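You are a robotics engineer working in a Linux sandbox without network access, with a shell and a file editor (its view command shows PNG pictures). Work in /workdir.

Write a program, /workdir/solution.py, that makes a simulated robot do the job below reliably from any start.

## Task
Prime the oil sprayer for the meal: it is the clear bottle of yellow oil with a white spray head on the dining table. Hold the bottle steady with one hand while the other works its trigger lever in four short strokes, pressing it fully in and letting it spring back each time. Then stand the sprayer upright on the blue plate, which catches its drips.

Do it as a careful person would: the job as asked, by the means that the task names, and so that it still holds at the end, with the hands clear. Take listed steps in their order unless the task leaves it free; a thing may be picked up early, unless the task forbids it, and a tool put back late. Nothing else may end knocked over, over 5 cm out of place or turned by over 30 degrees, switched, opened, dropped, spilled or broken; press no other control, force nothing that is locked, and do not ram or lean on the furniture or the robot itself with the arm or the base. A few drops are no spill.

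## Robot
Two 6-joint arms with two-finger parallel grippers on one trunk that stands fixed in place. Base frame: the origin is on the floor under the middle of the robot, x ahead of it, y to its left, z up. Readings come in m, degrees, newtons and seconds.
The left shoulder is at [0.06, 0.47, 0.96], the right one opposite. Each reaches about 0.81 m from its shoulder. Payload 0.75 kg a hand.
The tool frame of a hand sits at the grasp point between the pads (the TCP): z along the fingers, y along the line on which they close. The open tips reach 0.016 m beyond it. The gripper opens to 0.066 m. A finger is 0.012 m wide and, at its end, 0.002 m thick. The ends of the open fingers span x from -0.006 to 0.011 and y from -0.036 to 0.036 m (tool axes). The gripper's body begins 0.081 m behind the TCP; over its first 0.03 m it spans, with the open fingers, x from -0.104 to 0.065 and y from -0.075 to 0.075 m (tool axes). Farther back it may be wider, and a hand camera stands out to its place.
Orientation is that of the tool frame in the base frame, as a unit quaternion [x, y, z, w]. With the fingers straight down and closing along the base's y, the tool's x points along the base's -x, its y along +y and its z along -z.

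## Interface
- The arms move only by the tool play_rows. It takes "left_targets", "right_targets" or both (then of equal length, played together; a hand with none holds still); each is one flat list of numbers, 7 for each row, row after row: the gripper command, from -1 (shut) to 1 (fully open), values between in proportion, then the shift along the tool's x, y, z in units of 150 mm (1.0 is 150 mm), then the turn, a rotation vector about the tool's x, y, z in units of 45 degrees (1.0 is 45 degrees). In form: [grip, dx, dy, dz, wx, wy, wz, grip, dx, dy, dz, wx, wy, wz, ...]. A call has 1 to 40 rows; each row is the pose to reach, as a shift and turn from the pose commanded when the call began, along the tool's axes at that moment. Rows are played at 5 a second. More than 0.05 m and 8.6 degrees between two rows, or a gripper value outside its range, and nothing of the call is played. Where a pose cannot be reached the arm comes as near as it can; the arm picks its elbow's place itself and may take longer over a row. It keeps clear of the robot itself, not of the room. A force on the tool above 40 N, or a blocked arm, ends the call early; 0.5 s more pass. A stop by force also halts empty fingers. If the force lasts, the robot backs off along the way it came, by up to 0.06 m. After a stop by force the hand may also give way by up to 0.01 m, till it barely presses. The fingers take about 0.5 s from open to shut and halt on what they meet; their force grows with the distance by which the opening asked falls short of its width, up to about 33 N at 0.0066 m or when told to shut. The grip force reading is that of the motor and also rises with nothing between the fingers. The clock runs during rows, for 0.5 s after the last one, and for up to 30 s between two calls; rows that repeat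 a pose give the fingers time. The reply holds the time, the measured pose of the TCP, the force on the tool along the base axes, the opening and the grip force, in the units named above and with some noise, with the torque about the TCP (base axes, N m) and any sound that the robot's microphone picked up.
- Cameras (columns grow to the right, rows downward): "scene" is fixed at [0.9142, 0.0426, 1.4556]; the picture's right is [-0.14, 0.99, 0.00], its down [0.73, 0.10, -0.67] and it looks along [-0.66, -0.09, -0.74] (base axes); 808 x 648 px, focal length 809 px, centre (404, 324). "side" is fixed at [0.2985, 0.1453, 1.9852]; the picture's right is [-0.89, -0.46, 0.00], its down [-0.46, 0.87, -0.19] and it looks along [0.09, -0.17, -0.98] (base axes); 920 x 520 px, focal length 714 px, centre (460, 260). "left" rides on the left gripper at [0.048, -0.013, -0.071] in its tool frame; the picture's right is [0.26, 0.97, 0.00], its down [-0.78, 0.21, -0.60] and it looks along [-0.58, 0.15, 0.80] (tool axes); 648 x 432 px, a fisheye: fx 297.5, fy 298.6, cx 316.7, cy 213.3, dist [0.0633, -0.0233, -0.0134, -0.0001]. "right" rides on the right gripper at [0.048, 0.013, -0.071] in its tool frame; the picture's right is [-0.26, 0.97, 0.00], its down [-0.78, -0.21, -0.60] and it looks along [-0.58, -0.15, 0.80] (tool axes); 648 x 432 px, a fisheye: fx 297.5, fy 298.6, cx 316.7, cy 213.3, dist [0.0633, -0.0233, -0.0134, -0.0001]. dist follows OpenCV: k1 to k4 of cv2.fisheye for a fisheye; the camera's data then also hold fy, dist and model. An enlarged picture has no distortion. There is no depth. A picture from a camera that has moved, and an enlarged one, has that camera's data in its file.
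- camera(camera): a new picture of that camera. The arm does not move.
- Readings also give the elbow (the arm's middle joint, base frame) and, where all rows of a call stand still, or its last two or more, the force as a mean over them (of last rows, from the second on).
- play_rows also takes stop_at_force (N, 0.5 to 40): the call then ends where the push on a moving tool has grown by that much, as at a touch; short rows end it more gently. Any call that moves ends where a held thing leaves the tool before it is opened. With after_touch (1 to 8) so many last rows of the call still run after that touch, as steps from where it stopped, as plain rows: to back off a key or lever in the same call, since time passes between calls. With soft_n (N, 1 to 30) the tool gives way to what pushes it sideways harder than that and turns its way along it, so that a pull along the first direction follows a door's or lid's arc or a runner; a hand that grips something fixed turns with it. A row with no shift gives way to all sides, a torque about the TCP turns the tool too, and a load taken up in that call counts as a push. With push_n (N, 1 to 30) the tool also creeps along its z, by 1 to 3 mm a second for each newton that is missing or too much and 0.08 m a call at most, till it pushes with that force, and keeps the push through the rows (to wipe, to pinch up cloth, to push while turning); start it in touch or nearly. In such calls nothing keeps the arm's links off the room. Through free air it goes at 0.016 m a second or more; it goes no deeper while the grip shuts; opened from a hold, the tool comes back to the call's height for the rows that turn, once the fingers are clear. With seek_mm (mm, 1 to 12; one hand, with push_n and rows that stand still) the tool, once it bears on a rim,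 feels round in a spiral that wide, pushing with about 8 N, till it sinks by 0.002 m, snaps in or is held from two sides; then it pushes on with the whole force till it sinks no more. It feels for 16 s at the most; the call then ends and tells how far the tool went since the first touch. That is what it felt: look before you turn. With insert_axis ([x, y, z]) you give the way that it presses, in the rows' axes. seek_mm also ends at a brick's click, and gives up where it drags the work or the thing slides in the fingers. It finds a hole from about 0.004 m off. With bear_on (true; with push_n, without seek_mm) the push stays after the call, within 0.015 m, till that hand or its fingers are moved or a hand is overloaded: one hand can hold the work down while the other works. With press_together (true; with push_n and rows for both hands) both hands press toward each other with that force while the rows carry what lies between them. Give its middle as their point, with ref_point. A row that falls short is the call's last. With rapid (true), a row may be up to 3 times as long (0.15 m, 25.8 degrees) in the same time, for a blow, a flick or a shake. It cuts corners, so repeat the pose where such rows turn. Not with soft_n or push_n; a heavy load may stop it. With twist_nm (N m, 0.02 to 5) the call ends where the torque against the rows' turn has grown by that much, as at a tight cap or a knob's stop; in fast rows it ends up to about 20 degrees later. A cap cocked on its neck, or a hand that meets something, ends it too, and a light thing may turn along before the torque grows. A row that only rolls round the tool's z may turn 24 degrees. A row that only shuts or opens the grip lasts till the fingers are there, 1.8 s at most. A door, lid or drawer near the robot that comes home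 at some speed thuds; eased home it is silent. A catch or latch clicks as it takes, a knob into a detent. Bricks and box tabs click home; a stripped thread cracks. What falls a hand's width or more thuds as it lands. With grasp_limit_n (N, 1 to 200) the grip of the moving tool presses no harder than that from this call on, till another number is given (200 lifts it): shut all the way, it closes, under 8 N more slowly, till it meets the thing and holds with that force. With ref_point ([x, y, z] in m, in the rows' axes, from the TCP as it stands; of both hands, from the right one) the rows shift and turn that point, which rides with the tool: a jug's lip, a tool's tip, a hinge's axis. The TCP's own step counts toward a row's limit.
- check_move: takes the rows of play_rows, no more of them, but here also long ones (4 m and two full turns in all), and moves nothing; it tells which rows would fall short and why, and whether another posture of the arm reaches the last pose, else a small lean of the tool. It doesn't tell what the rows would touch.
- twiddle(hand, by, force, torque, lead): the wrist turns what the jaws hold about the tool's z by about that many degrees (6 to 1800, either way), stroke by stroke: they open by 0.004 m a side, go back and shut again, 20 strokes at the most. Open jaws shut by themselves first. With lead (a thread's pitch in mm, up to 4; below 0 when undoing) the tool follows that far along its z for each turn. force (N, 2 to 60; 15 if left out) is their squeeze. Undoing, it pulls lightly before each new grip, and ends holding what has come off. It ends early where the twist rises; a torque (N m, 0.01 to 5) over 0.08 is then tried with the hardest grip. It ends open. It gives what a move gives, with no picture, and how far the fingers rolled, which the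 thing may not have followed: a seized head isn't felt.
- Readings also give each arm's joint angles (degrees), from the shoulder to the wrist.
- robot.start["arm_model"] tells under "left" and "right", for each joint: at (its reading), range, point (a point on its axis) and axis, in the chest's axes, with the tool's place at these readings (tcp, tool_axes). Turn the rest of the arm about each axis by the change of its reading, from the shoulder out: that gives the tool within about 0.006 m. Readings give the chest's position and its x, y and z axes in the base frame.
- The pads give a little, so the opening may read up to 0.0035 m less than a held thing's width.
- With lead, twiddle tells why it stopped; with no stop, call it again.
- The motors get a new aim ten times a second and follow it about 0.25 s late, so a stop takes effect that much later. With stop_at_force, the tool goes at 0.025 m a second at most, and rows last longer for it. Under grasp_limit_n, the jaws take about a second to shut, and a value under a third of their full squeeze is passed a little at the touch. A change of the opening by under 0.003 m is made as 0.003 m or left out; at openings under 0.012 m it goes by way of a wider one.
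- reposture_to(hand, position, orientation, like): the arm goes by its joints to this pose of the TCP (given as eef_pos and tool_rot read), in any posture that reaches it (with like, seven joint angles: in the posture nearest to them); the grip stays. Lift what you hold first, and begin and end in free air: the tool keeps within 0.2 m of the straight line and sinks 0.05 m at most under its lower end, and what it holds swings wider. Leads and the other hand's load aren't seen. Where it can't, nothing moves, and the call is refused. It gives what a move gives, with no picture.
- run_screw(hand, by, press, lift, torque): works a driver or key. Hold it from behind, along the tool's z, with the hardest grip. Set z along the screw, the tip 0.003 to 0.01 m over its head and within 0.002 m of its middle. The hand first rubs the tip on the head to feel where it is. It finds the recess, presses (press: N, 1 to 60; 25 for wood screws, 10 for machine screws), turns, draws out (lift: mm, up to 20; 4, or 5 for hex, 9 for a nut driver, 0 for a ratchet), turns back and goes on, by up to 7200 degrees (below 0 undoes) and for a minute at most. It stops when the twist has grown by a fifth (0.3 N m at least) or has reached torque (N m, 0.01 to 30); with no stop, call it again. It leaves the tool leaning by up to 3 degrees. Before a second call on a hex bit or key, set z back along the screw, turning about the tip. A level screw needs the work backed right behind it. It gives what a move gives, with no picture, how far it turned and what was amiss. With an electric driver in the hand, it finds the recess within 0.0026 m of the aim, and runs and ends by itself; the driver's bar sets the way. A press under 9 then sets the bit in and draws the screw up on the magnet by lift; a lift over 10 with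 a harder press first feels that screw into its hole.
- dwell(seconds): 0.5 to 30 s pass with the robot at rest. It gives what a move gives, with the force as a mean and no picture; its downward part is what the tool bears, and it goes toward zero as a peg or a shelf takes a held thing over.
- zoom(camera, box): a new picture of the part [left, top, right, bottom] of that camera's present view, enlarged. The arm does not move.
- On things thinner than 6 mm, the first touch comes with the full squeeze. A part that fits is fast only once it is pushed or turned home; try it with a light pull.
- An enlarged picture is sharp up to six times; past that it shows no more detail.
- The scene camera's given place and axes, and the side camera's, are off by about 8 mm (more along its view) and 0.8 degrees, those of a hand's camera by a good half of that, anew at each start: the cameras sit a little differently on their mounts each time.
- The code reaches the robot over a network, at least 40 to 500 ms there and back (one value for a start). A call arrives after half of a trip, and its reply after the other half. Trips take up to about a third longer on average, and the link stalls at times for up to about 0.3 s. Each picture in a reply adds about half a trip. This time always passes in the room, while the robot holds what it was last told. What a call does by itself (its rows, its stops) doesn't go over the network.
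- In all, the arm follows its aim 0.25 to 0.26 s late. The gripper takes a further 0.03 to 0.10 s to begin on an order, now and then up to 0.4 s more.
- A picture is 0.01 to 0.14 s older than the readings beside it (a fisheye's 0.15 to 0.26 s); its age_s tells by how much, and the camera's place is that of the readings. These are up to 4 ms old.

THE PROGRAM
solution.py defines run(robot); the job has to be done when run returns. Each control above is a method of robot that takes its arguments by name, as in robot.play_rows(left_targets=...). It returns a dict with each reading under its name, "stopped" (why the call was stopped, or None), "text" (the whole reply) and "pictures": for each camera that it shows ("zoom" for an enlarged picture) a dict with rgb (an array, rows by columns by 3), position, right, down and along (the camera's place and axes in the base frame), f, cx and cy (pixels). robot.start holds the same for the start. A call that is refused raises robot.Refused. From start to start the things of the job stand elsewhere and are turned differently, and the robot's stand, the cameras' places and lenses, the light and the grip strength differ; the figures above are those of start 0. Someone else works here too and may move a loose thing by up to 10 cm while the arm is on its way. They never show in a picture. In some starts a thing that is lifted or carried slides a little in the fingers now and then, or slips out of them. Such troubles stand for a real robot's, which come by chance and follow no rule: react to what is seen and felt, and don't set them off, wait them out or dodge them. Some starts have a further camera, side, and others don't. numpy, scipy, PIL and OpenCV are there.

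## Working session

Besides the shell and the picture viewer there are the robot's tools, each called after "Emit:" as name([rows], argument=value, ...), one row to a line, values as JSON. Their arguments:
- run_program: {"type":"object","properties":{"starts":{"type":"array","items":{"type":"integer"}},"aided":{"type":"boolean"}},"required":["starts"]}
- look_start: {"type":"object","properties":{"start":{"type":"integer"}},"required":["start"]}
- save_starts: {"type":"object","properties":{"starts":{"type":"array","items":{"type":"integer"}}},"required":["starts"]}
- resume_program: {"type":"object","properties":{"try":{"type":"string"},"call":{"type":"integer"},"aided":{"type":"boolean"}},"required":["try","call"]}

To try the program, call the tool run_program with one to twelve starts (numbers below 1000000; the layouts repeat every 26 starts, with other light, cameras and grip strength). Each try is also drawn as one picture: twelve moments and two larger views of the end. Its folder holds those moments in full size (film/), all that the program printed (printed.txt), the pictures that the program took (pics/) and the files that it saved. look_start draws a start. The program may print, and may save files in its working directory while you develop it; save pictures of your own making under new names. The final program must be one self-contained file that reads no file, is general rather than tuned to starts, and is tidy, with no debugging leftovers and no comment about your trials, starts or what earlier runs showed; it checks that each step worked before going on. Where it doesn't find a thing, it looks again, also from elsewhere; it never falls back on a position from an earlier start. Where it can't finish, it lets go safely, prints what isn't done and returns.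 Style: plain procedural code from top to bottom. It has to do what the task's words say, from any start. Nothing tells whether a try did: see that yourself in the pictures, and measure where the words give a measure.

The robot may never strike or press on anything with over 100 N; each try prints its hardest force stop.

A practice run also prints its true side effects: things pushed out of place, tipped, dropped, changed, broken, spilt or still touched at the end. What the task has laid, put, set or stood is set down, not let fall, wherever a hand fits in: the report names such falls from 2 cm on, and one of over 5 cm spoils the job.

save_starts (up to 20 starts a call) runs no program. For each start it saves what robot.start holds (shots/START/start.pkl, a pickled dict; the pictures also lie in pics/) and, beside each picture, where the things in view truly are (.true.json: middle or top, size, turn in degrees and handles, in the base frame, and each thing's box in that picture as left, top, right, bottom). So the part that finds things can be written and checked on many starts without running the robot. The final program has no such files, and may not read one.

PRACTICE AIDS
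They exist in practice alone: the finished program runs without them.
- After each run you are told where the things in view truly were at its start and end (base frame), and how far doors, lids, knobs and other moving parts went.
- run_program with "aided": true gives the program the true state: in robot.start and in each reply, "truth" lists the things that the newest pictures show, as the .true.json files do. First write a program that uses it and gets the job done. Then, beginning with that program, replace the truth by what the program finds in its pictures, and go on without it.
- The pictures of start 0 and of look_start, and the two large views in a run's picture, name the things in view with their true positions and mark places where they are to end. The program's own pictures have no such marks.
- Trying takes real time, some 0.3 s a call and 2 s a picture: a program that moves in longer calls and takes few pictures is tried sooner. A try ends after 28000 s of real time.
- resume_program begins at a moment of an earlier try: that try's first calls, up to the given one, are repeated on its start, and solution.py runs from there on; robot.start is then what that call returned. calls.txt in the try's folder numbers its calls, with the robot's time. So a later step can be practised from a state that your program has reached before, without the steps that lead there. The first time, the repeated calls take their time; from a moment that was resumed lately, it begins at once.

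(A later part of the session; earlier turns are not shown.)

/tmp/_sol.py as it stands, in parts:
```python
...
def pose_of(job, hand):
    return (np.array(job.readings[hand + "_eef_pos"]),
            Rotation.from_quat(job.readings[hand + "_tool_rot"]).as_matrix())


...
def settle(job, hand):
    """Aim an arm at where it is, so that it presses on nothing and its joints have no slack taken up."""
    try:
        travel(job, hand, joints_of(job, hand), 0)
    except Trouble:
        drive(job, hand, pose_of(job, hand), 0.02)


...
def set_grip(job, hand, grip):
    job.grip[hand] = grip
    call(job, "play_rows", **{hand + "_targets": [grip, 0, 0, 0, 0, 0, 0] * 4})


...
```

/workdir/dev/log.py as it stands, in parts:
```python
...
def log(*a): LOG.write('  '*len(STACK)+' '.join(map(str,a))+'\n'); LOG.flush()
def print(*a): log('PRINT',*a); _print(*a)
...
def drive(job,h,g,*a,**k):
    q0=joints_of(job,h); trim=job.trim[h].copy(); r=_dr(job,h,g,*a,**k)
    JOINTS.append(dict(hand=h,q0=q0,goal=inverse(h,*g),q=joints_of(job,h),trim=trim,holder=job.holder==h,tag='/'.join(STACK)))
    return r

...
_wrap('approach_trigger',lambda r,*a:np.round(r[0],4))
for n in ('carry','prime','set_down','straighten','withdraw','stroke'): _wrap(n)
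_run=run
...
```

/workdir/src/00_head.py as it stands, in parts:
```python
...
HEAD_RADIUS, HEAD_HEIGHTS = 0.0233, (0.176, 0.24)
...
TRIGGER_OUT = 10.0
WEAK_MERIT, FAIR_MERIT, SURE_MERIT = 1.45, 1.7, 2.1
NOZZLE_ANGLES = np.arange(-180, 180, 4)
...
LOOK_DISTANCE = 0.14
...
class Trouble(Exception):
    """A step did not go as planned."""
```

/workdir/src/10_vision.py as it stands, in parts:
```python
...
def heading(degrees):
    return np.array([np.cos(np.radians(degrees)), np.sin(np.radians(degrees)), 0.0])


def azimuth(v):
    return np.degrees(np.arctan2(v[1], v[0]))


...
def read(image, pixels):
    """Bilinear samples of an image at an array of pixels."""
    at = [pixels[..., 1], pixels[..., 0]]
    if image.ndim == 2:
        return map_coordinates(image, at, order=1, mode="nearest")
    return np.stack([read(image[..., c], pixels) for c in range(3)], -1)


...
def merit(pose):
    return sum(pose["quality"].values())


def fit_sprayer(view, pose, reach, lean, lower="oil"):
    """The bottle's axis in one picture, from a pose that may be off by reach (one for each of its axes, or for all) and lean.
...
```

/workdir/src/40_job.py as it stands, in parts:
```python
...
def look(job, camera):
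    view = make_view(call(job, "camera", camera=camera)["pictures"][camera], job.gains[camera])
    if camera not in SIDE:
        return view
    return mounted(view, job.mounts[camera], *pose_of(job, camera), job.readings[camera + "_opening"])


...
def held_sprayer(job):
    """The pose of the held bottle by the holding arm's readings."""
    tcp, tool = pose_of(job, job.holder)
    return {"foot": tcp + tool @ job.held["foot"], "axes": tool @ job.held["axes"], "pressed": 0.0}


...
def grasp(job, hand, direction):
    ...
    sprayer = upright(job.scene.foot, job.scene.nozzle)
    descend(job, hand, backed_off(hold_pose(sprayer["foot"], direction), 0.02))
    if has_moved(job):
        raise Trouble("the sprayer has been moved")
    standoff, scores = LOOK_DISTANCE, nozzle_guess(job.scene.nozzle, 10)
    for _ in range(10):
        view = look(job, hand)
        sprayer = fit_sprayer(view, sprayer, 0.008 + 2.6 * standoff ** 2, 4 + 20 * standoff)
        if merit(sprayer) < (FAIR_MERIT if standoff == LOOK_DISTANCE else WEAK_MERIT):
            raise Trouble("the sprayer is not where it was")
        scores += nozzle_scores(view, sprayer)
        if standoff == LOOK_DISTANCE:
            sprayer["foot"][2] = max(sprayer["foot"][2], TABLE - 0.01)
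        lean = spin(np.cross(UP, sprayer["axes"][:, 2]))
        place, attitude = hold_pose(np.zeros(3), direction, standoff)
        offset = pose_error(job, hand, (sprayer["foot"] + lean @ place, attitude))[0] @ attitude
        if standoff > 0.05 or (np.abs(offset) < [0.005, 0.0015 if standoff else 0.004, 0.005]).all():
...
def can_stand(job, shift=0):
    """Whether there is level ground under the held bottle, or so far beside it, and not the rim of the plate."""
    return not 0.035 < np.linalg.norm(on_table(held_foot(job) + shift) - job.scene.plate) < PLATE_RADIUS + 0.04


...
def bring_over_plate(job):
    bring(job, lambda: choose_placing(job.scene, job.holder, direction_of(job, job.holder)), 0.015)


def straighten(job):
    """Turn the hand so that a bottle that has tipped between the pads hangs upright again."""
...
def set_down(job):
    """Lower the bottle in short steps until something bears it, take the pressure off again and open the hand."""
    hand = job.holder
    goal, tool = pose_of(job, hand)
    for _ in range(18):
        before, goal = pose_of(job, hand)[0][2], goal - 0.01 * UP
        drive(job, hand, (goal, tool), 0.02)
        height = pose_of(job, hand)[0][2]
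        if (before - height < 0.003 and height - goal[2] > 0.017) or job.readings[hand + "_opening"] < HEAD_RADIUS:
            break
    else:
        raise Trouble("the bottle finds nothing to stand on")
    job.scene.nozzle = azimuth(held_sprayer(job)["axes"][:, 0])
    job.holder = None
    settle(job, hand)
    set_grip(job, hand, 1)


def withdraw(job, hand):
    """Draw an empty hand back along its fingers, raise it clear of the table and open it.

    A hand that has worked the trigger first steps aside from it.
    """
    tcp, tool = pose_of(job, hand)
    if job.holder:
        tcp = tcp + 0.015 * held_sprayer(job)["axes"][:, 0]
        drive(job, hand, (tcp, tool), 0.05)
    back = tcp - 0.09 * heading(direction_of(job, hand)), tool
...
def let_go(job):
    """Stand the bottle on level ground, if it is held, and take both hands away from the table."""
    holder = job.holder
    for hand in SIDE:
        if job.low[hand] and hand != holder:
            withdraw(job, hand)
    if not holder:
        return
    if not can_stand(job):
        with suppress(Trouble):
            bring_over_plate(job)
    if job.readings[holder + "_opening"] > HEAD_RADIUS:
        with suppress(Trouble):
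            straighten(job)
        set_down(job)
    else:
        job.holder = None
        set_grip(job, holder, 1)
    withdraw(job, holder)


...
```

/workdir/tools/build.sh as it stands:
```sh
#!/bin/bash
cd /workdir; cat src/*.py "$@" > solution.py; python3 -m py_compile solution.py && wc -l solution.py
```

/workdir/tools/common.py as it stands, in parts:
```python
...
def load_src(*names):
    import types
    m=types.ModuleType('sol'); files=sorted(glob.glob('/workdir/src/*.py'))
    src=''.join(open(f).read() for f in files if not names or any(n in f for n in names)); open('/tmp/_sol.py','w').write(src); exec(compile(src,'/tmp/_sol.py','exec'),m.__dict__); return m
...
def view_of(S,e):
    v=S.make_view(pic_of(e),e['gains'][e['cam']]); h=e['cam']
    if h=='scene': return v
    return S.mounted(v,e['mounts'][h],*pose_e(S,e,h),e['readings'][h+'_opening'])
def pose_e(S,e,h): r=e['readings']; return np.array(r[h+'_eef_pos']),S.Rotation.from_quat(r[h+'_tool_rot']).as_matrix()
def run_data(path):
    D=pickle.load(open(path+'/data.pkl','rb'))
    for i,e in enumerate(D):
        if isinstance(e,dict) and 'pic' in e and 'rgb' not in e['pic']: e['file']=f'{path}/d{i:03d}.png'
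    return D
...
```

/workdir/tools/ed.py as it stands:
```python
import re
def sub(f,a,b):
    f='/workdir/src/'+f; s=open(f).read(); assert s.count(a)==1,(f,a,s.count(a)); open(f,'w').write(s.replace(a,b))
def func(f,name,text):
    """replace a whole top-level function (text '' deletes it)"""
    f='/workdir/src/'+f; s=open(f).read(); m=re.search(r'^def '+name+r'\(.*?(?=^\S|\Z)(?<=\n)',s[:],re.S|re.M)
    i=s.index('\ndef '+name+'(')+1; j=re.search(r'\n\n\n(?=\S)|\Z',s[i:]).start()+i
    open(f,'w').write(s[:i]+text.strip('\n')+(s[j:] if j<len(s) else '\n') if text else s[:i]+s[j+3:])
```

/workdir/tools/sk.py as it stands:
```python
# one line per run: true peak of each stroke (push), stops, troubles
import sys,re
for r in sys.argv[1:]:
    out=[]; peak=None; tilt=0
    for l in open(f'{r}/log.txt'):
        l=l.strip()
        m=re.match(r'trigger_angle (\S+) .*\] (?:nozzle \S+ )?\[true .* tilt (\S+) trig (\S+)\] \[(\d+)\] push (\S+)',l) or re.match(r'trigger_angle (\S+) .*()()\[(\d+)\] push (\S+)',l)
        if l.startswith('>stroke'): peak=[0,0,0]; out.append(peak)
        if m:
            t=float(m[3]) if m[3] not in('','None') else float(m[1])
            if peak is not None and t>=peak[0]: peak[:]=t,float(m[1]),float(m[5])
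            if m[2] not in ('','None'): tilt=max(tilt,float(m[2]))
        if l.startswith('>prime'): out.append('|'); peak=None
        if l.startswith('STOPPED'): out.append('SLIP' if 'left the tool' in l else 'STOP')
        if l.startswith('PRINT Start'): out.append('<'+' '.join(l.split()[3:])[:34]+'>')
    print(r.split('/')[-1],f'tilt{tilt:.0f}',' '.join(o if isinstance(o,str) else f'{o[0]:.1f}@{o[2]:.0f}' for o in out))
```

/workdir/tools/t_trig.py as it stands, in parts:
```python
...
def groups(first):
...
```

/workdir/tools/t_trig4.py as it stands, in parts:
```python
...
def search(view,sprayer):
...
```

```bash
cd /workdir; cat > tools/t_wd.py <<'EOF'
# how far the bottle moves when the hand opens and withdraws
import sys,re,numpy as np
A=[]
for r in sys.argv[1:]:
    L=open(r+'/log.txt').read().split('\n')
    def T(l): m=re.search(r'true \((\S+),(\S+),(\S+)\) nz (\S+) tilt (\S+)',l); return np.array([float(x) for x in m.groups()]) if m else None
    for i,l in enumerate(L):
        if l.startswith('>withdraw') and 'set_grip' in L[i-1] and T(L[i-1]) is not None and T(L[i+1]) is not None:
            a,b=T(L[i-1]),T(L[i+1]); c=next(T(x) for x in L[i-2::-1] if T(x) is not None); d=np.linalg.norm((a-b)[:2])*1e3; q=re.search(r'q(\[.*?\])',L[i-2]); A.append((d,np.linalg.norm((a-c)[:2])*1e3,c[4]))
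            if d>6 or c[4]>6: print(r[5:],i,f'open {A[-1][1]:.0f} withdraw {d:.0f} mm turn {(b[3]-a[3]+180)%360-180:.0f} tilt {c[4]:.0f}>{a[4]:.0f}>{b[4]:.0f}',q and q[1],re.search(r'err.*?\]',L[i+1])[0])
A=np.array(A); print(len(A),np.percentile(A,[50,75,90,95,100],axis=0).round(0).T)
EOF
python3 tools/t_wd.py runs/035_* runs/036_* runs/038_* runs/039_*
```

```text
035_start8 101 open 5 withdraw 24 mm turn -48 tilt 2>0>0 [28.8, 42.4, 0.0, 98.7, -64.8, -56.2, 23.4] err [-0.6 -0.5 -2.6]
035_start9 336 open 7 withdraw 141 mm turn 49 tilt 17>20>90 [62.3, 40.4, 0.0, 89.3, 88.1, -62.1, -52.0] err [ 0.1 -0.3 -2.9]
036_start16 73 open 4 withdraw 12 mm turn 25 tilt 3>1>0 [10.7, 41.0, 0.0, 104.5, -54.9, -57.0, 23.8] err [ 1.2 -0.2 -1.8]
036_start16 188 open 6 withdraw 9 mm turn 18 tilt 3>0>0 [7.0, 39.4, 0.0, 95.1, -83.8, -58.9, 44.4] err [ 1.2 -2.2 -2.3]
038_start32 56 open 14 withdraw 4 mm turn 4 tilt 8>1>0 [42.6, 40.2, 0.0, 94.2, 10.2, -36.8, -7.5] err [ 0.2  0.1 -0.7]
038_start37 618 open 6 withdraw 12 mm turn 1 tilt 6>3>8 [50.0, 34.6, 0.0, 96.0, 2.7, -25.5, -2.4] err [-1.5 -1.2 -0.7]
038_start37 661 open 0 withdraw 0 mm turn 0 tilt 9>9>9 [63.7, 46.8, 0.0, 83.5, 76.5, -52.9, -48.0] err [-0.7  0.9 -4.3]
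038_start37 720 open 6 withdraw 82 mm turn 2 tilt 11>9>33 [52.9, 38.7, 0.0, 98.1, 21.9, -33.0, -11.5] err [ 0.4  0.1 -1.6]
038_start43 296 open 8 withdraw 0 mm turn 0 tilt 90>90>90 None err [ -2.4   1.7 -18.6]
039_start51 159 open 3 withdraw 18 mm turn -32 tilt 2>1>0 [51.0, 58.8, 0.0, 53.2, -125.8, -3.5, 122.8] err [ 0.6 -1.4 -4.8]
039_start68 66 open 8 withdraw 18 mm turn 32 tilt 5>0>1 [41.8, 33.2, 0.0, 121.8, 37.9, -59.1, -16.7] err [ 1.2 -0.6  3.4]
136 [[  0.   1.   2.   9. 141.]
 [  2.   4.   6.   9.  15.]
 [  1.   2.   4.   6.  90.]]
```

```bash
cd /workdir; grep -l "has_moved True" runs/*/log.txt; grep -c "not where it was" runs/03[4-9]*/log.txt | grep -v ":0"; export OMP_NUM_THREADS=1 OPENBLAS_NUM_THREADS=1; cat > tools/t_ghost.py <<'EOF'
# approach pictures fitted from a start that is 2..10 cm off: how good do wrong fits look?
import sys; sys.path.insert(0,'/workdir/tools')
from common import *
from multiprocessing import Pool
S=load_src()
def one(r):
    D=run_data(r); out=[]; rng=np.random.default_rng(len(D))
    for i,e in enumerate(D):
        if e['tag']=='grasp' and e['cam']!='scene' and e.get('fits') and not e['holder']:
            F=e['fits'][0]; v=view_of(S,e); d=rng.uniform(.03,.1)*S.heading(rng.uniform(0,360)); tcp,tool=pose_e(S,e,e['cam'])
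            p=S.fit_sprayer(v,dict(F['start'],foot=F['start']['foot']+d),*F['args']); mid=lambda p:p['foot']+.112*p['axes'][:,2]
            out.append((F['args'][0],S.merit(F['result']),S.merit(p),np.linalg.norm(mid(p)-mid(F['result'])),p['quality'].get('oil',0),F['result']['quality'].get('oil',0),p['quality']['match'],F['result']['quality']['match']))
    return out
with Pool(2) as p: A=np.array(sum(p.map(one,[f[:-9] for f in sorted(glob.glob('/workdir/runs/03[689]_start*/data.pkl')) if '038_start43' not in f]),[]))
np.save('/tmp/ghost.npy',A); np.set_printoptions(suppress=True,precision=2)
for reach in np.unique(A[:,0]):
    a=A[A[:,0]==reach]; w=a[a[:,3]>.015]; print(round(reach,3),len(a),'true merit',np.percentile(a[:,1],[0,2,10,50]),'wrong',len(w),np.percentile(w[:,2],[50,75,90,100]),'match true',np.percentile(a[:,7],[0,2,10]),'wrong',np.percentile(w[:,6],[75,90,100]))
EOF
timeout 570 python3 tools/t_ghost.py
```

```text
runs/035_start9/log.txt:6
runs/038_start43/log.txt:8
0.008 97 true merit [1.67 1.83 1.99 2.35] wrong 97 [0.91 1.14 1.26 1.76] match true [0.81 0.94 1.05] wrong [0.61 0.76 1.05]
0.011 172 true merit [2.   2.15 2.31 2.52] wrong 170 [0.96 1.28 1.63 1.99] match true [1.09 1.14 1.24] wrong [0.75 0.97 1.17]
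0.025 93 true merit [2.24 2.28 2.49 2.68] wrong 67 [1.12 1.58 1.78 1.99] match true [1.24 1.3  1.36] wrong [0.89 1.07 1.13]
0.059 93 true merit [2.06 2.24 2.57 2.84] wrong 12 [1.31 1.69 1.94 2.11] match true [1.16 1.23 1.41] wrong [1.   1.14 1.2 ]
```

```bash
cd /workdir; cat > /tmp/e.py <<'EOF'
import sys; sys.path.insert(0,'/workdir/tools')
from ed import *
sub('00_head.py','WEAK_MERIT, FAIR_MERIT, SURE_MERIT = 1.45, 1.7, 2.1','WEAK_MERIT, FAIR_MERIT, GOOD_MERIT, SURE_MERIT = 1.45, 1.7, 1.9, 2.1')
sub('40_job.py','(FAIR_MERIT if standoff == LOOK_DISTANCE else WEAK_MERIT)','(GOOD_MERIT if standoff else WEAK_MERIT)')
sub('40_job.py','''    """Lower the bottle in short steps until something bears it, take the pressure off again and open the hand."""''','''    """Lower the bottle in short steps until something bears it."""''')
sub('40_job.py','''job.readings[hand + "_opening"] < HEAD_RADIUS:
            break
    else:
        raise Trouble("the bottle finds nothing to stand on")
    job.scene.nozzle = azimuth(held_sprayer(job)["axes"][:, 0])
    job.holder = None
    settle(job, hand)
    set_grip(job, hand, 1)
''','''job.readings[hand + "_opening"] < HEAD_RADIUS:
            return
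    raise Trouble("the bottle finds nothing to stand on")


def release(job):
    """Take the pressure off the bottle, open the hand and centre it, as the bottle may settle against a finger."""
    hand, sprayer = job.holder, held_sprayer(job)
    job.holder, job.scene.nozzle = None, azimuth(sprayer["axes"][:, 0])
    settle(job, hand)
    set_grip(job, hand, 1)
    for _ in range(3):
        sprayer = fit_sprayer(look(job, hand), sprayer, 0.01, 8)
        (tcp, tool), axis = pose_of(job, hand), sprayer["axes"][:, 2]
        aside = np.cross(axis, np.cross(sprayer["foot"] - tcp, axis)) @ tool[:, 1]
        if merit(sprayer) < FAIR_MERIT or abs(aside) < 0.0015:
            return
        drive(job, hand, (tcp + np.clip(aside, -0.005, 0.005) * tool[:, 1], tool), 0.02)
''')
sub('40_job.py','''    if not can_stand(job):
        with suppress(Trouble):
            bring_over_plate(job)
    if job.readings[holder + "_opening"] > HEAD_RADIUS:
        with suppress(Trouble):
            straighten(job)
        set_down(job)
    else:
        job.holder = None
        set_grip(job, holder, 1)
    withdraw(job, holder)
''','''    if not can_stand(job):
        with suppress(Trouble):
            bring_over_plate(job)
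    if job.readings[holder + "_opening"] > HEAD_RADIUS:
        with suppress(Trouble):
            straighten(job)
        set_down(job)
    release(job)
    withdraw(job, holder)
''')
EOF
python3 /tmp/e.py; sed -i "s/'straighten','withdraw','stroke')/'straighten','withdraw','stroke','release')/" dev/log.py; tools/build.sh dev/log.py
python3 - <<'EOF'
s=open('/workdir/tools/t_wd.py').read()
s='''# how far the bottle moves when the hand opens and withdraws
import sys,re,numpy as np
A=[]
for r in sys.argv[1:]:
    L=open(r+'/log.txt').read().split('\\n')
    def T(l): m=re.search(r'true \\((\\S+),(\\S+),(\\S+)\\) nz (\\S+) tilt (\\S+)',l); return np.array([float(x) for x in m.groups()]) if m else None
    for i,l in enumerate(L):
        if l.startswith('>release'):
            j=next(k for k in range(i,len(L)) if L[k].startswith('>withdraw')); P=[T(x) for x in L[i:j] if T(x) is not None]
            a,b=P[-1],T(L[j+1]); c=next(T(x) for x in L[i::-1] if T(x) is not None); d=np.linalg.norm((a-b)[:2])*1e3; A.append((d,np.linalg.norm((a-c)[:2])*1e3,c[4],len(P)-1))
            if d>4 or c[4]>6 or len(P)>3: print(r[5:],i,f'open {A[-1][1]:.0f} centrings {len(P)-1} withdraw {d:.0f} mm turn {(b[3]-a[3]+180)%360-180:.0f} tilt {c[4]:.0f}>{a[4]:.0f}>{b[4]:.0f}',re.search(r'err.*?\\]',L[j+1])[0])
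A=np.array(A); print(len(A),np.percentile(A,[50,75,90,95,100],axis=0).round(0).T.tolist())
'''
open('/workdir/tools/t_wd.py','w').write(s)
EOF
```

```text
1495 solution.py
```

Emit:
run_program(starts=[51,68,55,56,57,58,59,60,62,63,64,67], aided=true)

```text
start 51: the program ran to its end; ended at 231 s after 144 calls; force stops 0; side effects: oil sprayer tipped; oil sprayer was dropped, not set down; picture: runs/040_start51/film.png
truly, at the start (base frame, m): oil sprayer middle [0.515, -0.05, 0.87], turned -32.0 degrees; oil sprayer trigger middle [0.483, -0.03, 0.943], turned to -0.0 degrees (shut 0.0, open 20.0); side plate middle [0.51, 0.12, 0.761], turned 90.0 degrees; mug middle [0.624, -0.317, 0.798], turned -110.0 degrees
truly, at the end (base frame, m): oil sprayer middle [0.526, -0.15, 0.778], turned -138.0 degrees; oil sprayer trigger middle [0.598, -0.183, 0.759], turned to -0.0 degrees (shut 0.0, open 20.0); side plate middle [0.51, 0.12, 0.761], turned 90.0 degrees; mug middle [0.624, -0.317, 0.798], turned -110.0 degrees
truly, parts that move: oil sprayer trigger turns from 0 (shut) to 20 (open) degrees: -0 at the start, -0 to 20 on the way, -0 at the end
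Starting again: the trigger does not point to the side of the holding hand
Not done: the sprayer is not seen standing on the blue plate.

start 68: the program ran to its end; ended at 295 s after 149 calls; force stops 0; side effects: none; picture: runs/040_start68/film.png
truly, at the start (base frame, m): oil sprayer middle [0.341, -0.148, 0.87], turned -23.0 degrees; oil sprayer trigger middle [0.307, -0.134, 0.943], turned to -0.0 degrees (shut 0.0, open 20.0); side plate middle [0.52, -0.055, 0.761], turned 132.0 degrees; mug middle [0.322, -0.418, 0.798], turned -155.0 degrees; tea jug middle [0.653, -0.378, 0.807], turned -115.0 degrees
truly, at the end (base frame, m): oil sprayer middle [0.528, -0.059, 0.875], turned -22.0 degrees; oil sprayer trigger middle [0.493, -0.045, 0.948], turned to -0.0 degrees (shut 0.0, open 20.0); side plate middle [0.52, -0.055, 0.761], turned 132.0 degrees; mug middle [0.322, -0.418, 0.798], turned -155.0 degrees
truly, parts that move: oil sprayer trigger turns from 0 (shut) to 20 (open) degrees: -0 at the start, -0 to 20 on the way, -0 at the end
The sprayer is primed and stands on the blue plate.

start 55: the program ran to its end; ended at 196 s after 127 calls; force stops 0; side effects: none; picture: runs/040_start55/film.png
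truly, at the start (base frame, m): oil sprayer middle [0.635, -0.182, 0.87], turned -91.0 degrees; oil sprayer trigger middle [0.636, -0.145, 0.943], turned to -0.0 degrees (shut 0.0, open 20.0); side plate middle [0.494, 0.074, 0.761], turned -5.0 degrees
truly, at the end (base frame, m): oil sprayer middle [0.497, 0.075, 0.875], turned -24.0 degrees; oil sprayer trigger middle [0.462, 0.09, 0.948], turned to -0.0 degrees (shut 0.0, open 20.0); side plate middle [0.494, 0.074, 0.761], turned -5.0 degrees; mug middle [0.624, -0.317, 0.798], turned -110.0 degrees
truly, parts that move: oil sprayer trigger turns from 0 (shut) to 20 (open) degrees: -0 at the start, -0 to 20 on the way, -0 at the end
The sprayer is primed and stands on the blue plate.

start 56: the program ran to its end; ended at 232 s after 118 calls; force stops 1, the hardest at 40 N; side effects: none; picture: runs/040_start56/film.png
truly, at the start (base frame, m): oil sprayer middle [0.536, -0.122, 0.87], turned -62.0 degrees; oil sprayer trigger middle [0.519, -0.089, 0.943], turned to -0.0 degrees (shut 0.0, open 20.0); side plate middle [0.51, 0.07, 0.761], turned 90.0 degrees; mug middle [0.624, -0.367, 0.798], turned -110.0 degrees
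truly, at the end (base frame, m): oil sprayer middle [0.506, 0.074, 0.875], turned -25.0 degrees; oil sprayer trigger middle [0.472, 0.09, 0.948], turned to -0.0 degrees (shut 0.0, open 20.0); side plate middle [0.51, 0.07, 0.761], turned 90.0 degrees
truly, parts that move: oil sprayer trigger turns from 0 (shut) to 20 (open) degrees: -0 at the start, -0 to 20 on the way, -0 at the end
The sprayer is primed and stands on the blue plate.

start 57: the program ran to its end; ended at 430 s after 243 calls; force stops 0; side effects: none; picture: runs/040_start57/film.png
truly, at the start (base frame, m): oil sprayer middle [0.627, -0.172, 0.87], turned 152.0 degrees; oil sprayer trigger middle [0.66, -0.19, 0.943], turned to -0.0 degrees (shut 0.0, open 20.0); side plate middle [0.51, 0.12, 0.761], turned 90.0 degrees
truly, at the end (base frame, m): oil sprayer middle [0.508, 0.132, 0.875], turned -39.0 degrees; oil sprayer trigger middle [0.479, 0.156, 0.948], turned to -0.0 degrees (shut 0.0, open 20.0); side plate middle [0.51, 0.12, 0.761], turned 90.0 degrees
truly, parts that move: oil sprayer trigger turns from 0 (shut) to 20 (open) degrees: -0 at the start, -0 to 20 on the way, -0 at the end
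Starting again: the bottle has slid in the fingers
Starting again: a move of the right hand was stopped: stopped in row 6 (right hand): the held thing left the tool; the commanded pose is now the measured one
Starting again: a move of the right hand was stopped: stopped in row 6 (right hand): the held thing left the tool; the commanded pose is now the measured one
The sprayer is primed and stands on the blue plate.

start 58: the program ran to its end; ended at 345 s after 198 calls; force stops 1, the hardest at 40 N; side effects: none; picture: runs/040_start58/film.png
truly, at the start (base frame, m): oil sprayer middle [0.559, -0.042, 0.87], turned -9.0 degrees; oil sprayer trigger middle [0.522, -0.037, 0.943], turned to -0.0 degrees (shut 0.0, open 20.0); side plate middle [0.51, 0.12, 0.761], turned 90.0 degrees; mug middle [0.624, -0.317, 0.798], turned -110.0 degrees
truly, at the end (base frame, m): oil sprayer middle [0.516, 0.117, 0.875], turned 14.0 degrees; oil sprayer trigger middle [0.479, 0.108, 0.948], turned to -0.0 degrees (shut 0.0, open 20.0); side plate middle [0.51, 0.12, 0.761], turned 90.0 degrees
truly, parts that move: oil sprayer trigger turns from 0 (shut) to 20 (open) degrees: -0 at the start, -0 to 20 on the way, -0 at the end
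Starting again: a move of the left hand was stopped: stopped in row 4 (left hand): the force on the tool passed its limit at 40 N (the readings are from after the stop); the commanded pose is now the measured one
The sprayer is primed and stands on the blue plate.

start 59: the program ran to its end; ended at 361 s after 181 calls; force stops 0; side effects: none; picture: runs/040_start59/film.png
truly, at the start (base frame, m): oil sprayer middle [0.559, -0.131, 0.87], turned 138.0 degrees; oil sprayer trigger middle [0.587, -0.156, 0.943], turned to -0.0 degrees (shut 0.0, open 20.0); side plate middle [0.51, 0.07, 0.761], turned 90.0 degrees
truly, at the end (base frame, m): oil sprayer middle [0.502, 0.074, 0.875], turned -27.0 degrees; oil sprayer trigger middle [0.469, 0.091, 0.948], turned to -0.0 degrees (shut 0.0, open 20.0); side plate middle [0.51, 0.07, 0.761], turned 90.0 degrees
truly, parts that move: oil sprayer trigger turns from 0 (shut) to 20 (open) degrees: -0 at the start, -0 to 20 on the way, -0 at the end
Starting again: a move of the right hand was stopped: stopped in row 9 (right hand): the held thing left the tool; the commanded pose is now the measured one
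The sprayer is primed and stands on the blue plate.

start 60: the program ran to its end; ended at 322 s after 170 calls; force stops 0; side effects: none; picture: runs/040_start60/film.png
truly, at the start (base frame, m): oil sprayer middle [0.604, -0.129, 0.87], turned -47.0 degrees; oil sprayer trigger middle [0.579, -0.102, 0.943], turned to -0.0 degrees (shut 0.0, open 20.0); side plate middle [0.51, 0.12, 0.761], turned 90.0 degrees
truly, at the end (base frame, m): oil sprayer middle [0.507, 0.119, 0.875], turned -44.0 degrees; oil sprayer trigger middle [0.48, 0.145, 0.948], turned to -0.0 degrees (shut 0.0, open 20.0); side plate middle [0.51, 0.12, 0.761], turned 90.0 degrees
truly, parts that move: oil sprayer trigger turns from 0 (shut) to 20 (open) degrees: -0 at the start, -0 to 20 on the way, -0 at the end
Starting again: a move of the right hand was stopped: stopped in row 8 (right hand): the held thing left the tool; the commanded pose is now the measured one
Starting again: the bottle has slid in the fingers
The sprayer is primed and stands on the blue plate.

start 62: the program ran to its end; ended at 289 s after 166 calls; force stops 0; side effects: none; picture: runs/040_start62/film.png
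truly, at the start (base frame, m): oil sprayer middle [0.545, -0.191, 0.87], turned -142.0 degrees; oil sprayer trigger middle [0.575, -0.167, 0.943], turned to -0.0 degrees (shut 0.0, open 20.0); side plate middle [0.483, -0.018, 0.761], turned -91.0 degrees; mug middle [0.624, -0.367, 0.798], turned -110.0 degrees
truly, at the end (base frame, m): oil sprayer middle [0.48, -0.023, 0.875], turned -4.0 degrees; oil sprayer trigger middle [0.443, -0.021, 0.948], turned to -0.0 degrees (shut 0.0, open 20.0); side plate middle [0.483, -0.018, 0.761], turned -91.0 degrees
truly, parts that move: oil sprayer trigger turns from 0 (shut) to 20 (open) degrees: -0 at the start, -0 to 20 on the way, -0 at the end
Starting again: the bottle has slid in the fingers
The sprayer is primed and stands on the blue plate.

start 63: the program ran to its end; ended at 284 s after 158 calls; force stops 0; side effects: none; picture: runs/040_start63/film.png
truly, at the start (base frame, m): oil sprayer middle [0.536, -0.176, 0.87], turned -169.0 degrees; oil sprayer trigger middle [0.573, -0.169, 0.943], turned to -0.0 degrees (shut 0.0, open 20.0); side plate middle [0.478, 0.054, 0.761], turned -90.0 degrees
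truly, at the end (base frame, m): oil sprayer middle [0.494, 0.061, 0.875], turned 177.0 degrees; oil sprayer trigger middle [0.531, 0.059, 0.948], turned to -0.0 degrees (shut 0.0, open 20.0); side plate middle [0.478, 0.054, 0.761], turned -90.0 degrees
truly, parts that move: oil sprayer trigger turns from 0 (shut) to 20 (open) degrees: -0 at the start, -0 to 20 on the way, -0 at the end
Starting again: a move of the right hand was stopped: stopped in row 6 (right hand): the held thing left the tool; the commanded pose is now the measured one
The sprayer is primed and stands on the blue plate.

start 64: the program ran to its end; ended at 310 s after 184 calls; force stops 0; side effects: none; picture: runs/040_start64/film.png
truly, at the start (base frame, m): oil sprayer middle [0.594, -0.167, 0.87], turned -135.0 degrees; oil sprayer trigger middle [0.62, -0.14, 0.943], turned to -0.0 degrees (shut 0.0, open 20.0); side plate middle [0.51, 0.07, 0.761], turned 90.0 degrees
truly, at the end (base frame, m): oil sprayer middle [0.523, 0.068, 0.875], turned -39.0 degrees; oil sprayer trigger middle [0.494, 0.092, 0.948], turned to -0.0 degrees (shut 0.0, open 20.0); side plate middle [0.51, 0.07, 0.761], turned 90.0 degrees
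truly, parts that move: oil sprayer trigger turns from 0 (shut) to 20 (open) degrees: -0 at the start, -0 to 20 on the way, -0 at the end
The sprayer is primed and stands on the blue plate.

start 67: the program ran to its end; ended at 397 s after 212 calls; force stops 0; side effects: none; picture: runs/040_start67/film.png
truly, at the start (base frame, m): oil sprayer middle [0.543, -0.187, 0.87], turned 145.0 degrees; oil sprayer trigger middle [0.574, -0.209, 0.943], turned to -0.0 degrees (shut 0.0, open 20.0); side plate middle [0.56, 0.07, 0.761], turned 90.0 degrees; mug middle [0.674, -0.367, 0.798], turned -110.0 degrees
truly, at the end (base frame, m): oil sprayer middle [0.573, 0.079, 0.875], turned -36.0 degrees; oil sprayer trigger middle [0.543, 0.101, 0.948], turned to -0.0 degrees (shut 0.0, open 20.0); side plate middle [0.56, 0.07, 0.761], turned 90.0 degrees
truly, parts that move: oil sprayer trigger turns from 0 (shut) to 20 (open) degrees: -0 at the start, -0 to 20 on the way, -0 at the end
Starting again: the bottle has slid in the fingers
Starting again: the bottle has slid in the fingers
The sprayer is primed and stands on the blue plate.
```

```bash
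cd /workdir; python3 tools/sk.py runs/040_*; python3 tools/t_wd.py runs/040_*; n=$(grep -n ">set_down" runs/040_start51/log.txt | tail -1 | cut -d: -f1); sed -n "$((n-3)),$((n+22))p" runs/040_start51/log.txt | cut -c1-190
```

```text
040_start51 tilt10 <the trigger does not point to the > | 20.0@8 20.0@8 20.0@8 20.0@8
040_start55 tilt7 | 20.0@19 20.0@19 20.0@19 20.0@19
040_start56 tilt2 | 20.0@18 20.0@18 20.0@18 2.5@18 STOP 20.0@18
040_start57 tilt5 <the bottle has slid in the fingers> SLIP <a move of the right hand was stopp> SLIP <a move of the right hand was stopp> | 20.0@23 20.0@23 20.0@23 20.0@23
040_start58 tilt3 | 20.0@16 20.0@14 20.0@14 20.0@14 STOP <a move of the left hand was stoppe>
040_start59 tilt10 SLIP <a move of the right hand was stopp> | 20.0@14 20.0@14 20.0@14 20.0@14
040_start60 tilt8 SLIP <a move of the right hand was stopp> <the bottle has slid in the fingers> | 20.0@12 20.0@10 20.0@10 20.0@10
040_start62 tilt6 <the bottle has slid in the fingers> | 20.0@14 20.0@14 20.0@14 20.0@14
040_start63 tilt3 SLIP <a move of the right hand was stopp> | 20.0@10 20.0@8 19.8@8 20.0@8
040_start64 tilt2 | 20.0@14 20.0@14 20.0@14 20.0@14
040_start67 tilt7 <the bottle has slid in the fingers> <the bottle has slid in the fingers> | 20.0@14 20.0@14 20.0@14 20.0@14
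040_start68 tilt9 | 20.0@12 20.0@12 20.0@12 20.0@12
>straighten #102
  fit [46] foot [0.5158 0.1147 0.7877] lean [0.8 0.4] nz 138.9 q [0.47, 0.58, 1.12]
  hold grip point in tool [ 4.4 -0.6 -3.9] axis [-51.9  -1.4 -24.2] nozzle 85.0 z0.788 [true (0.505,0.120,0.785) nz 145 tilt 1 trig -0.0]
>set_down #103
  drive r [0.518 0.12  0.889] F[-15 -10  -1] o0.0561 err [-1.4 -0.5 -3.1] [-0.3  0.5  0. ] t180.5 [true (0.504,0.119,0.771) nz 145 tilt 1 trig -0.0]
  drive r [0.52  0.121 0.881] F[11  6 -6] o0.0561 err [ 0.6  0.7 -0.8] [ 0.  -0.1  0. ] t182.6 [true (0.505,0.120,0.764) nz 145 tilt 1 trig -0.0]
  drive r [0.519 0.121 0.872] F[-4 -2  0] o0.0561 err [-0.6  0.3  0.4] [ 0.  -0.1  0.3] t184.7 [true (0.504,0.120,0.755) nz 145 tilt 1 trig -0.0]
  drive r [0.522 0.121 0.872] F[3 0 0] o0.0561 err [ 2.   1.  10.1] [ 1.  -0.  -0.7] t187.0 [true (0.506,0.121,0.755) nz 144 tilt 1 trig -0.0]
  drive r [0.522 0.122 0.872] F[-7 -4  8] o0.0558 err [ 2.3  1.7 19.7] [ 1.5 -1.2 -0.1] t189.9 [true (0.506,0.122,0.755) nz 145 tilt 2 trig -0.0]
>release #108
  travel r [0.522 0.122 0.872] F[ 4  0 -2] o0.0558 err [-0.   0.2  0.2] q[51.3, 59.6, 0.0, 51.5, -134.7, -4.0, 132.2] t190.8
  set_grip r [0.522 0.122 0.871] F[-4 -1  4] o0.066 [true (0.508,0.119,0.755) nz 145 tilt 0 trig -0.0]
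  fit [47] foot [0.5206 0.1186 0.7529] lean [-0.2 -2.8] nz 138.8 q [0.56, 0.59, 1.2]
  drive r [0.526 0.121 0.875] F[ 4  1 -3] o0.066 err [0.7 1.  3.2] [ 0.4 -0.2 -0.2] t195.3 [true (0.508,0.120,0.755) nz 145 tilt 0 trig -0.0]
  fit [48] foot [0.5213 0.1194 0.7522] lean [-0.4 -2.8] nz 138.8 q [0.47, 0.64, 1.16]
>withdraw #113 right
  REACH right hand out of reach, approached as far as the arm can: row 3 (row 3: the arm can't take that pose from this posture; short by 0.008 m and 0.0 degrees)
  drive r [0.516 0.11  0.866] F[  7   8 -17] o0.066 err [42.7 62.  -8.8] [-1.1  0.2  0.9] t197.7 [true (0.508,0.120,0.755) nz 145 tilt 0 trig -0.0]
  travel r [0.487 0.062 1.108] F[16 19 -4] o0.066 err [  3.2   1.5 -18.3] q[50.2, 28.3, 0.0, 77.6, -14.3, -14.6, 10.6] t199.8
>survey #115
  travel r [ 0.298 -0.284  1.188] F[5 6 5] o0.066 err [-3.1 -3.   6.2] q[40.1, -19.0, 0.0, 86.9, -3.2, 93.0, 10.0] t202.8
  search_sprayer [49] None
  search_sprayer [50] None
  search_sprayer [51] None
  travel r [ 0.351 -0.297  1.183] F[-11  -5 -14] o0.066 err [0.2 0.5 2.3] q[29.1, -3.0, 0.0, 69.6, 2.8, 107.9, -29.5] t206.3
  travel l [0.35  0.298 1.184] F[-11   5 -12] o0.066 err [-0.   0.5  3. ] q[29.0, -3.3, 0.0, 69.9, 2.7, 107.7, -29.8] t207.7Traceback (most recent call last):
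  File "/workdir/tools/t_wd.py", line 10, in <module>
    a,b=P[-1],T(L[j+1]); c=next(T(x) for x in L[i::-1] if T(x) is not None); d=np.linalg.norm((a-b)[:2])*1e3; A.append((d,np.linalg.norm((a-c)[:2])*1e3,c[4],len(P)-1))
                                                                                               ~^~
TypeError: unsupported operand type(s) for -: 'float' and 'NoneType'
```

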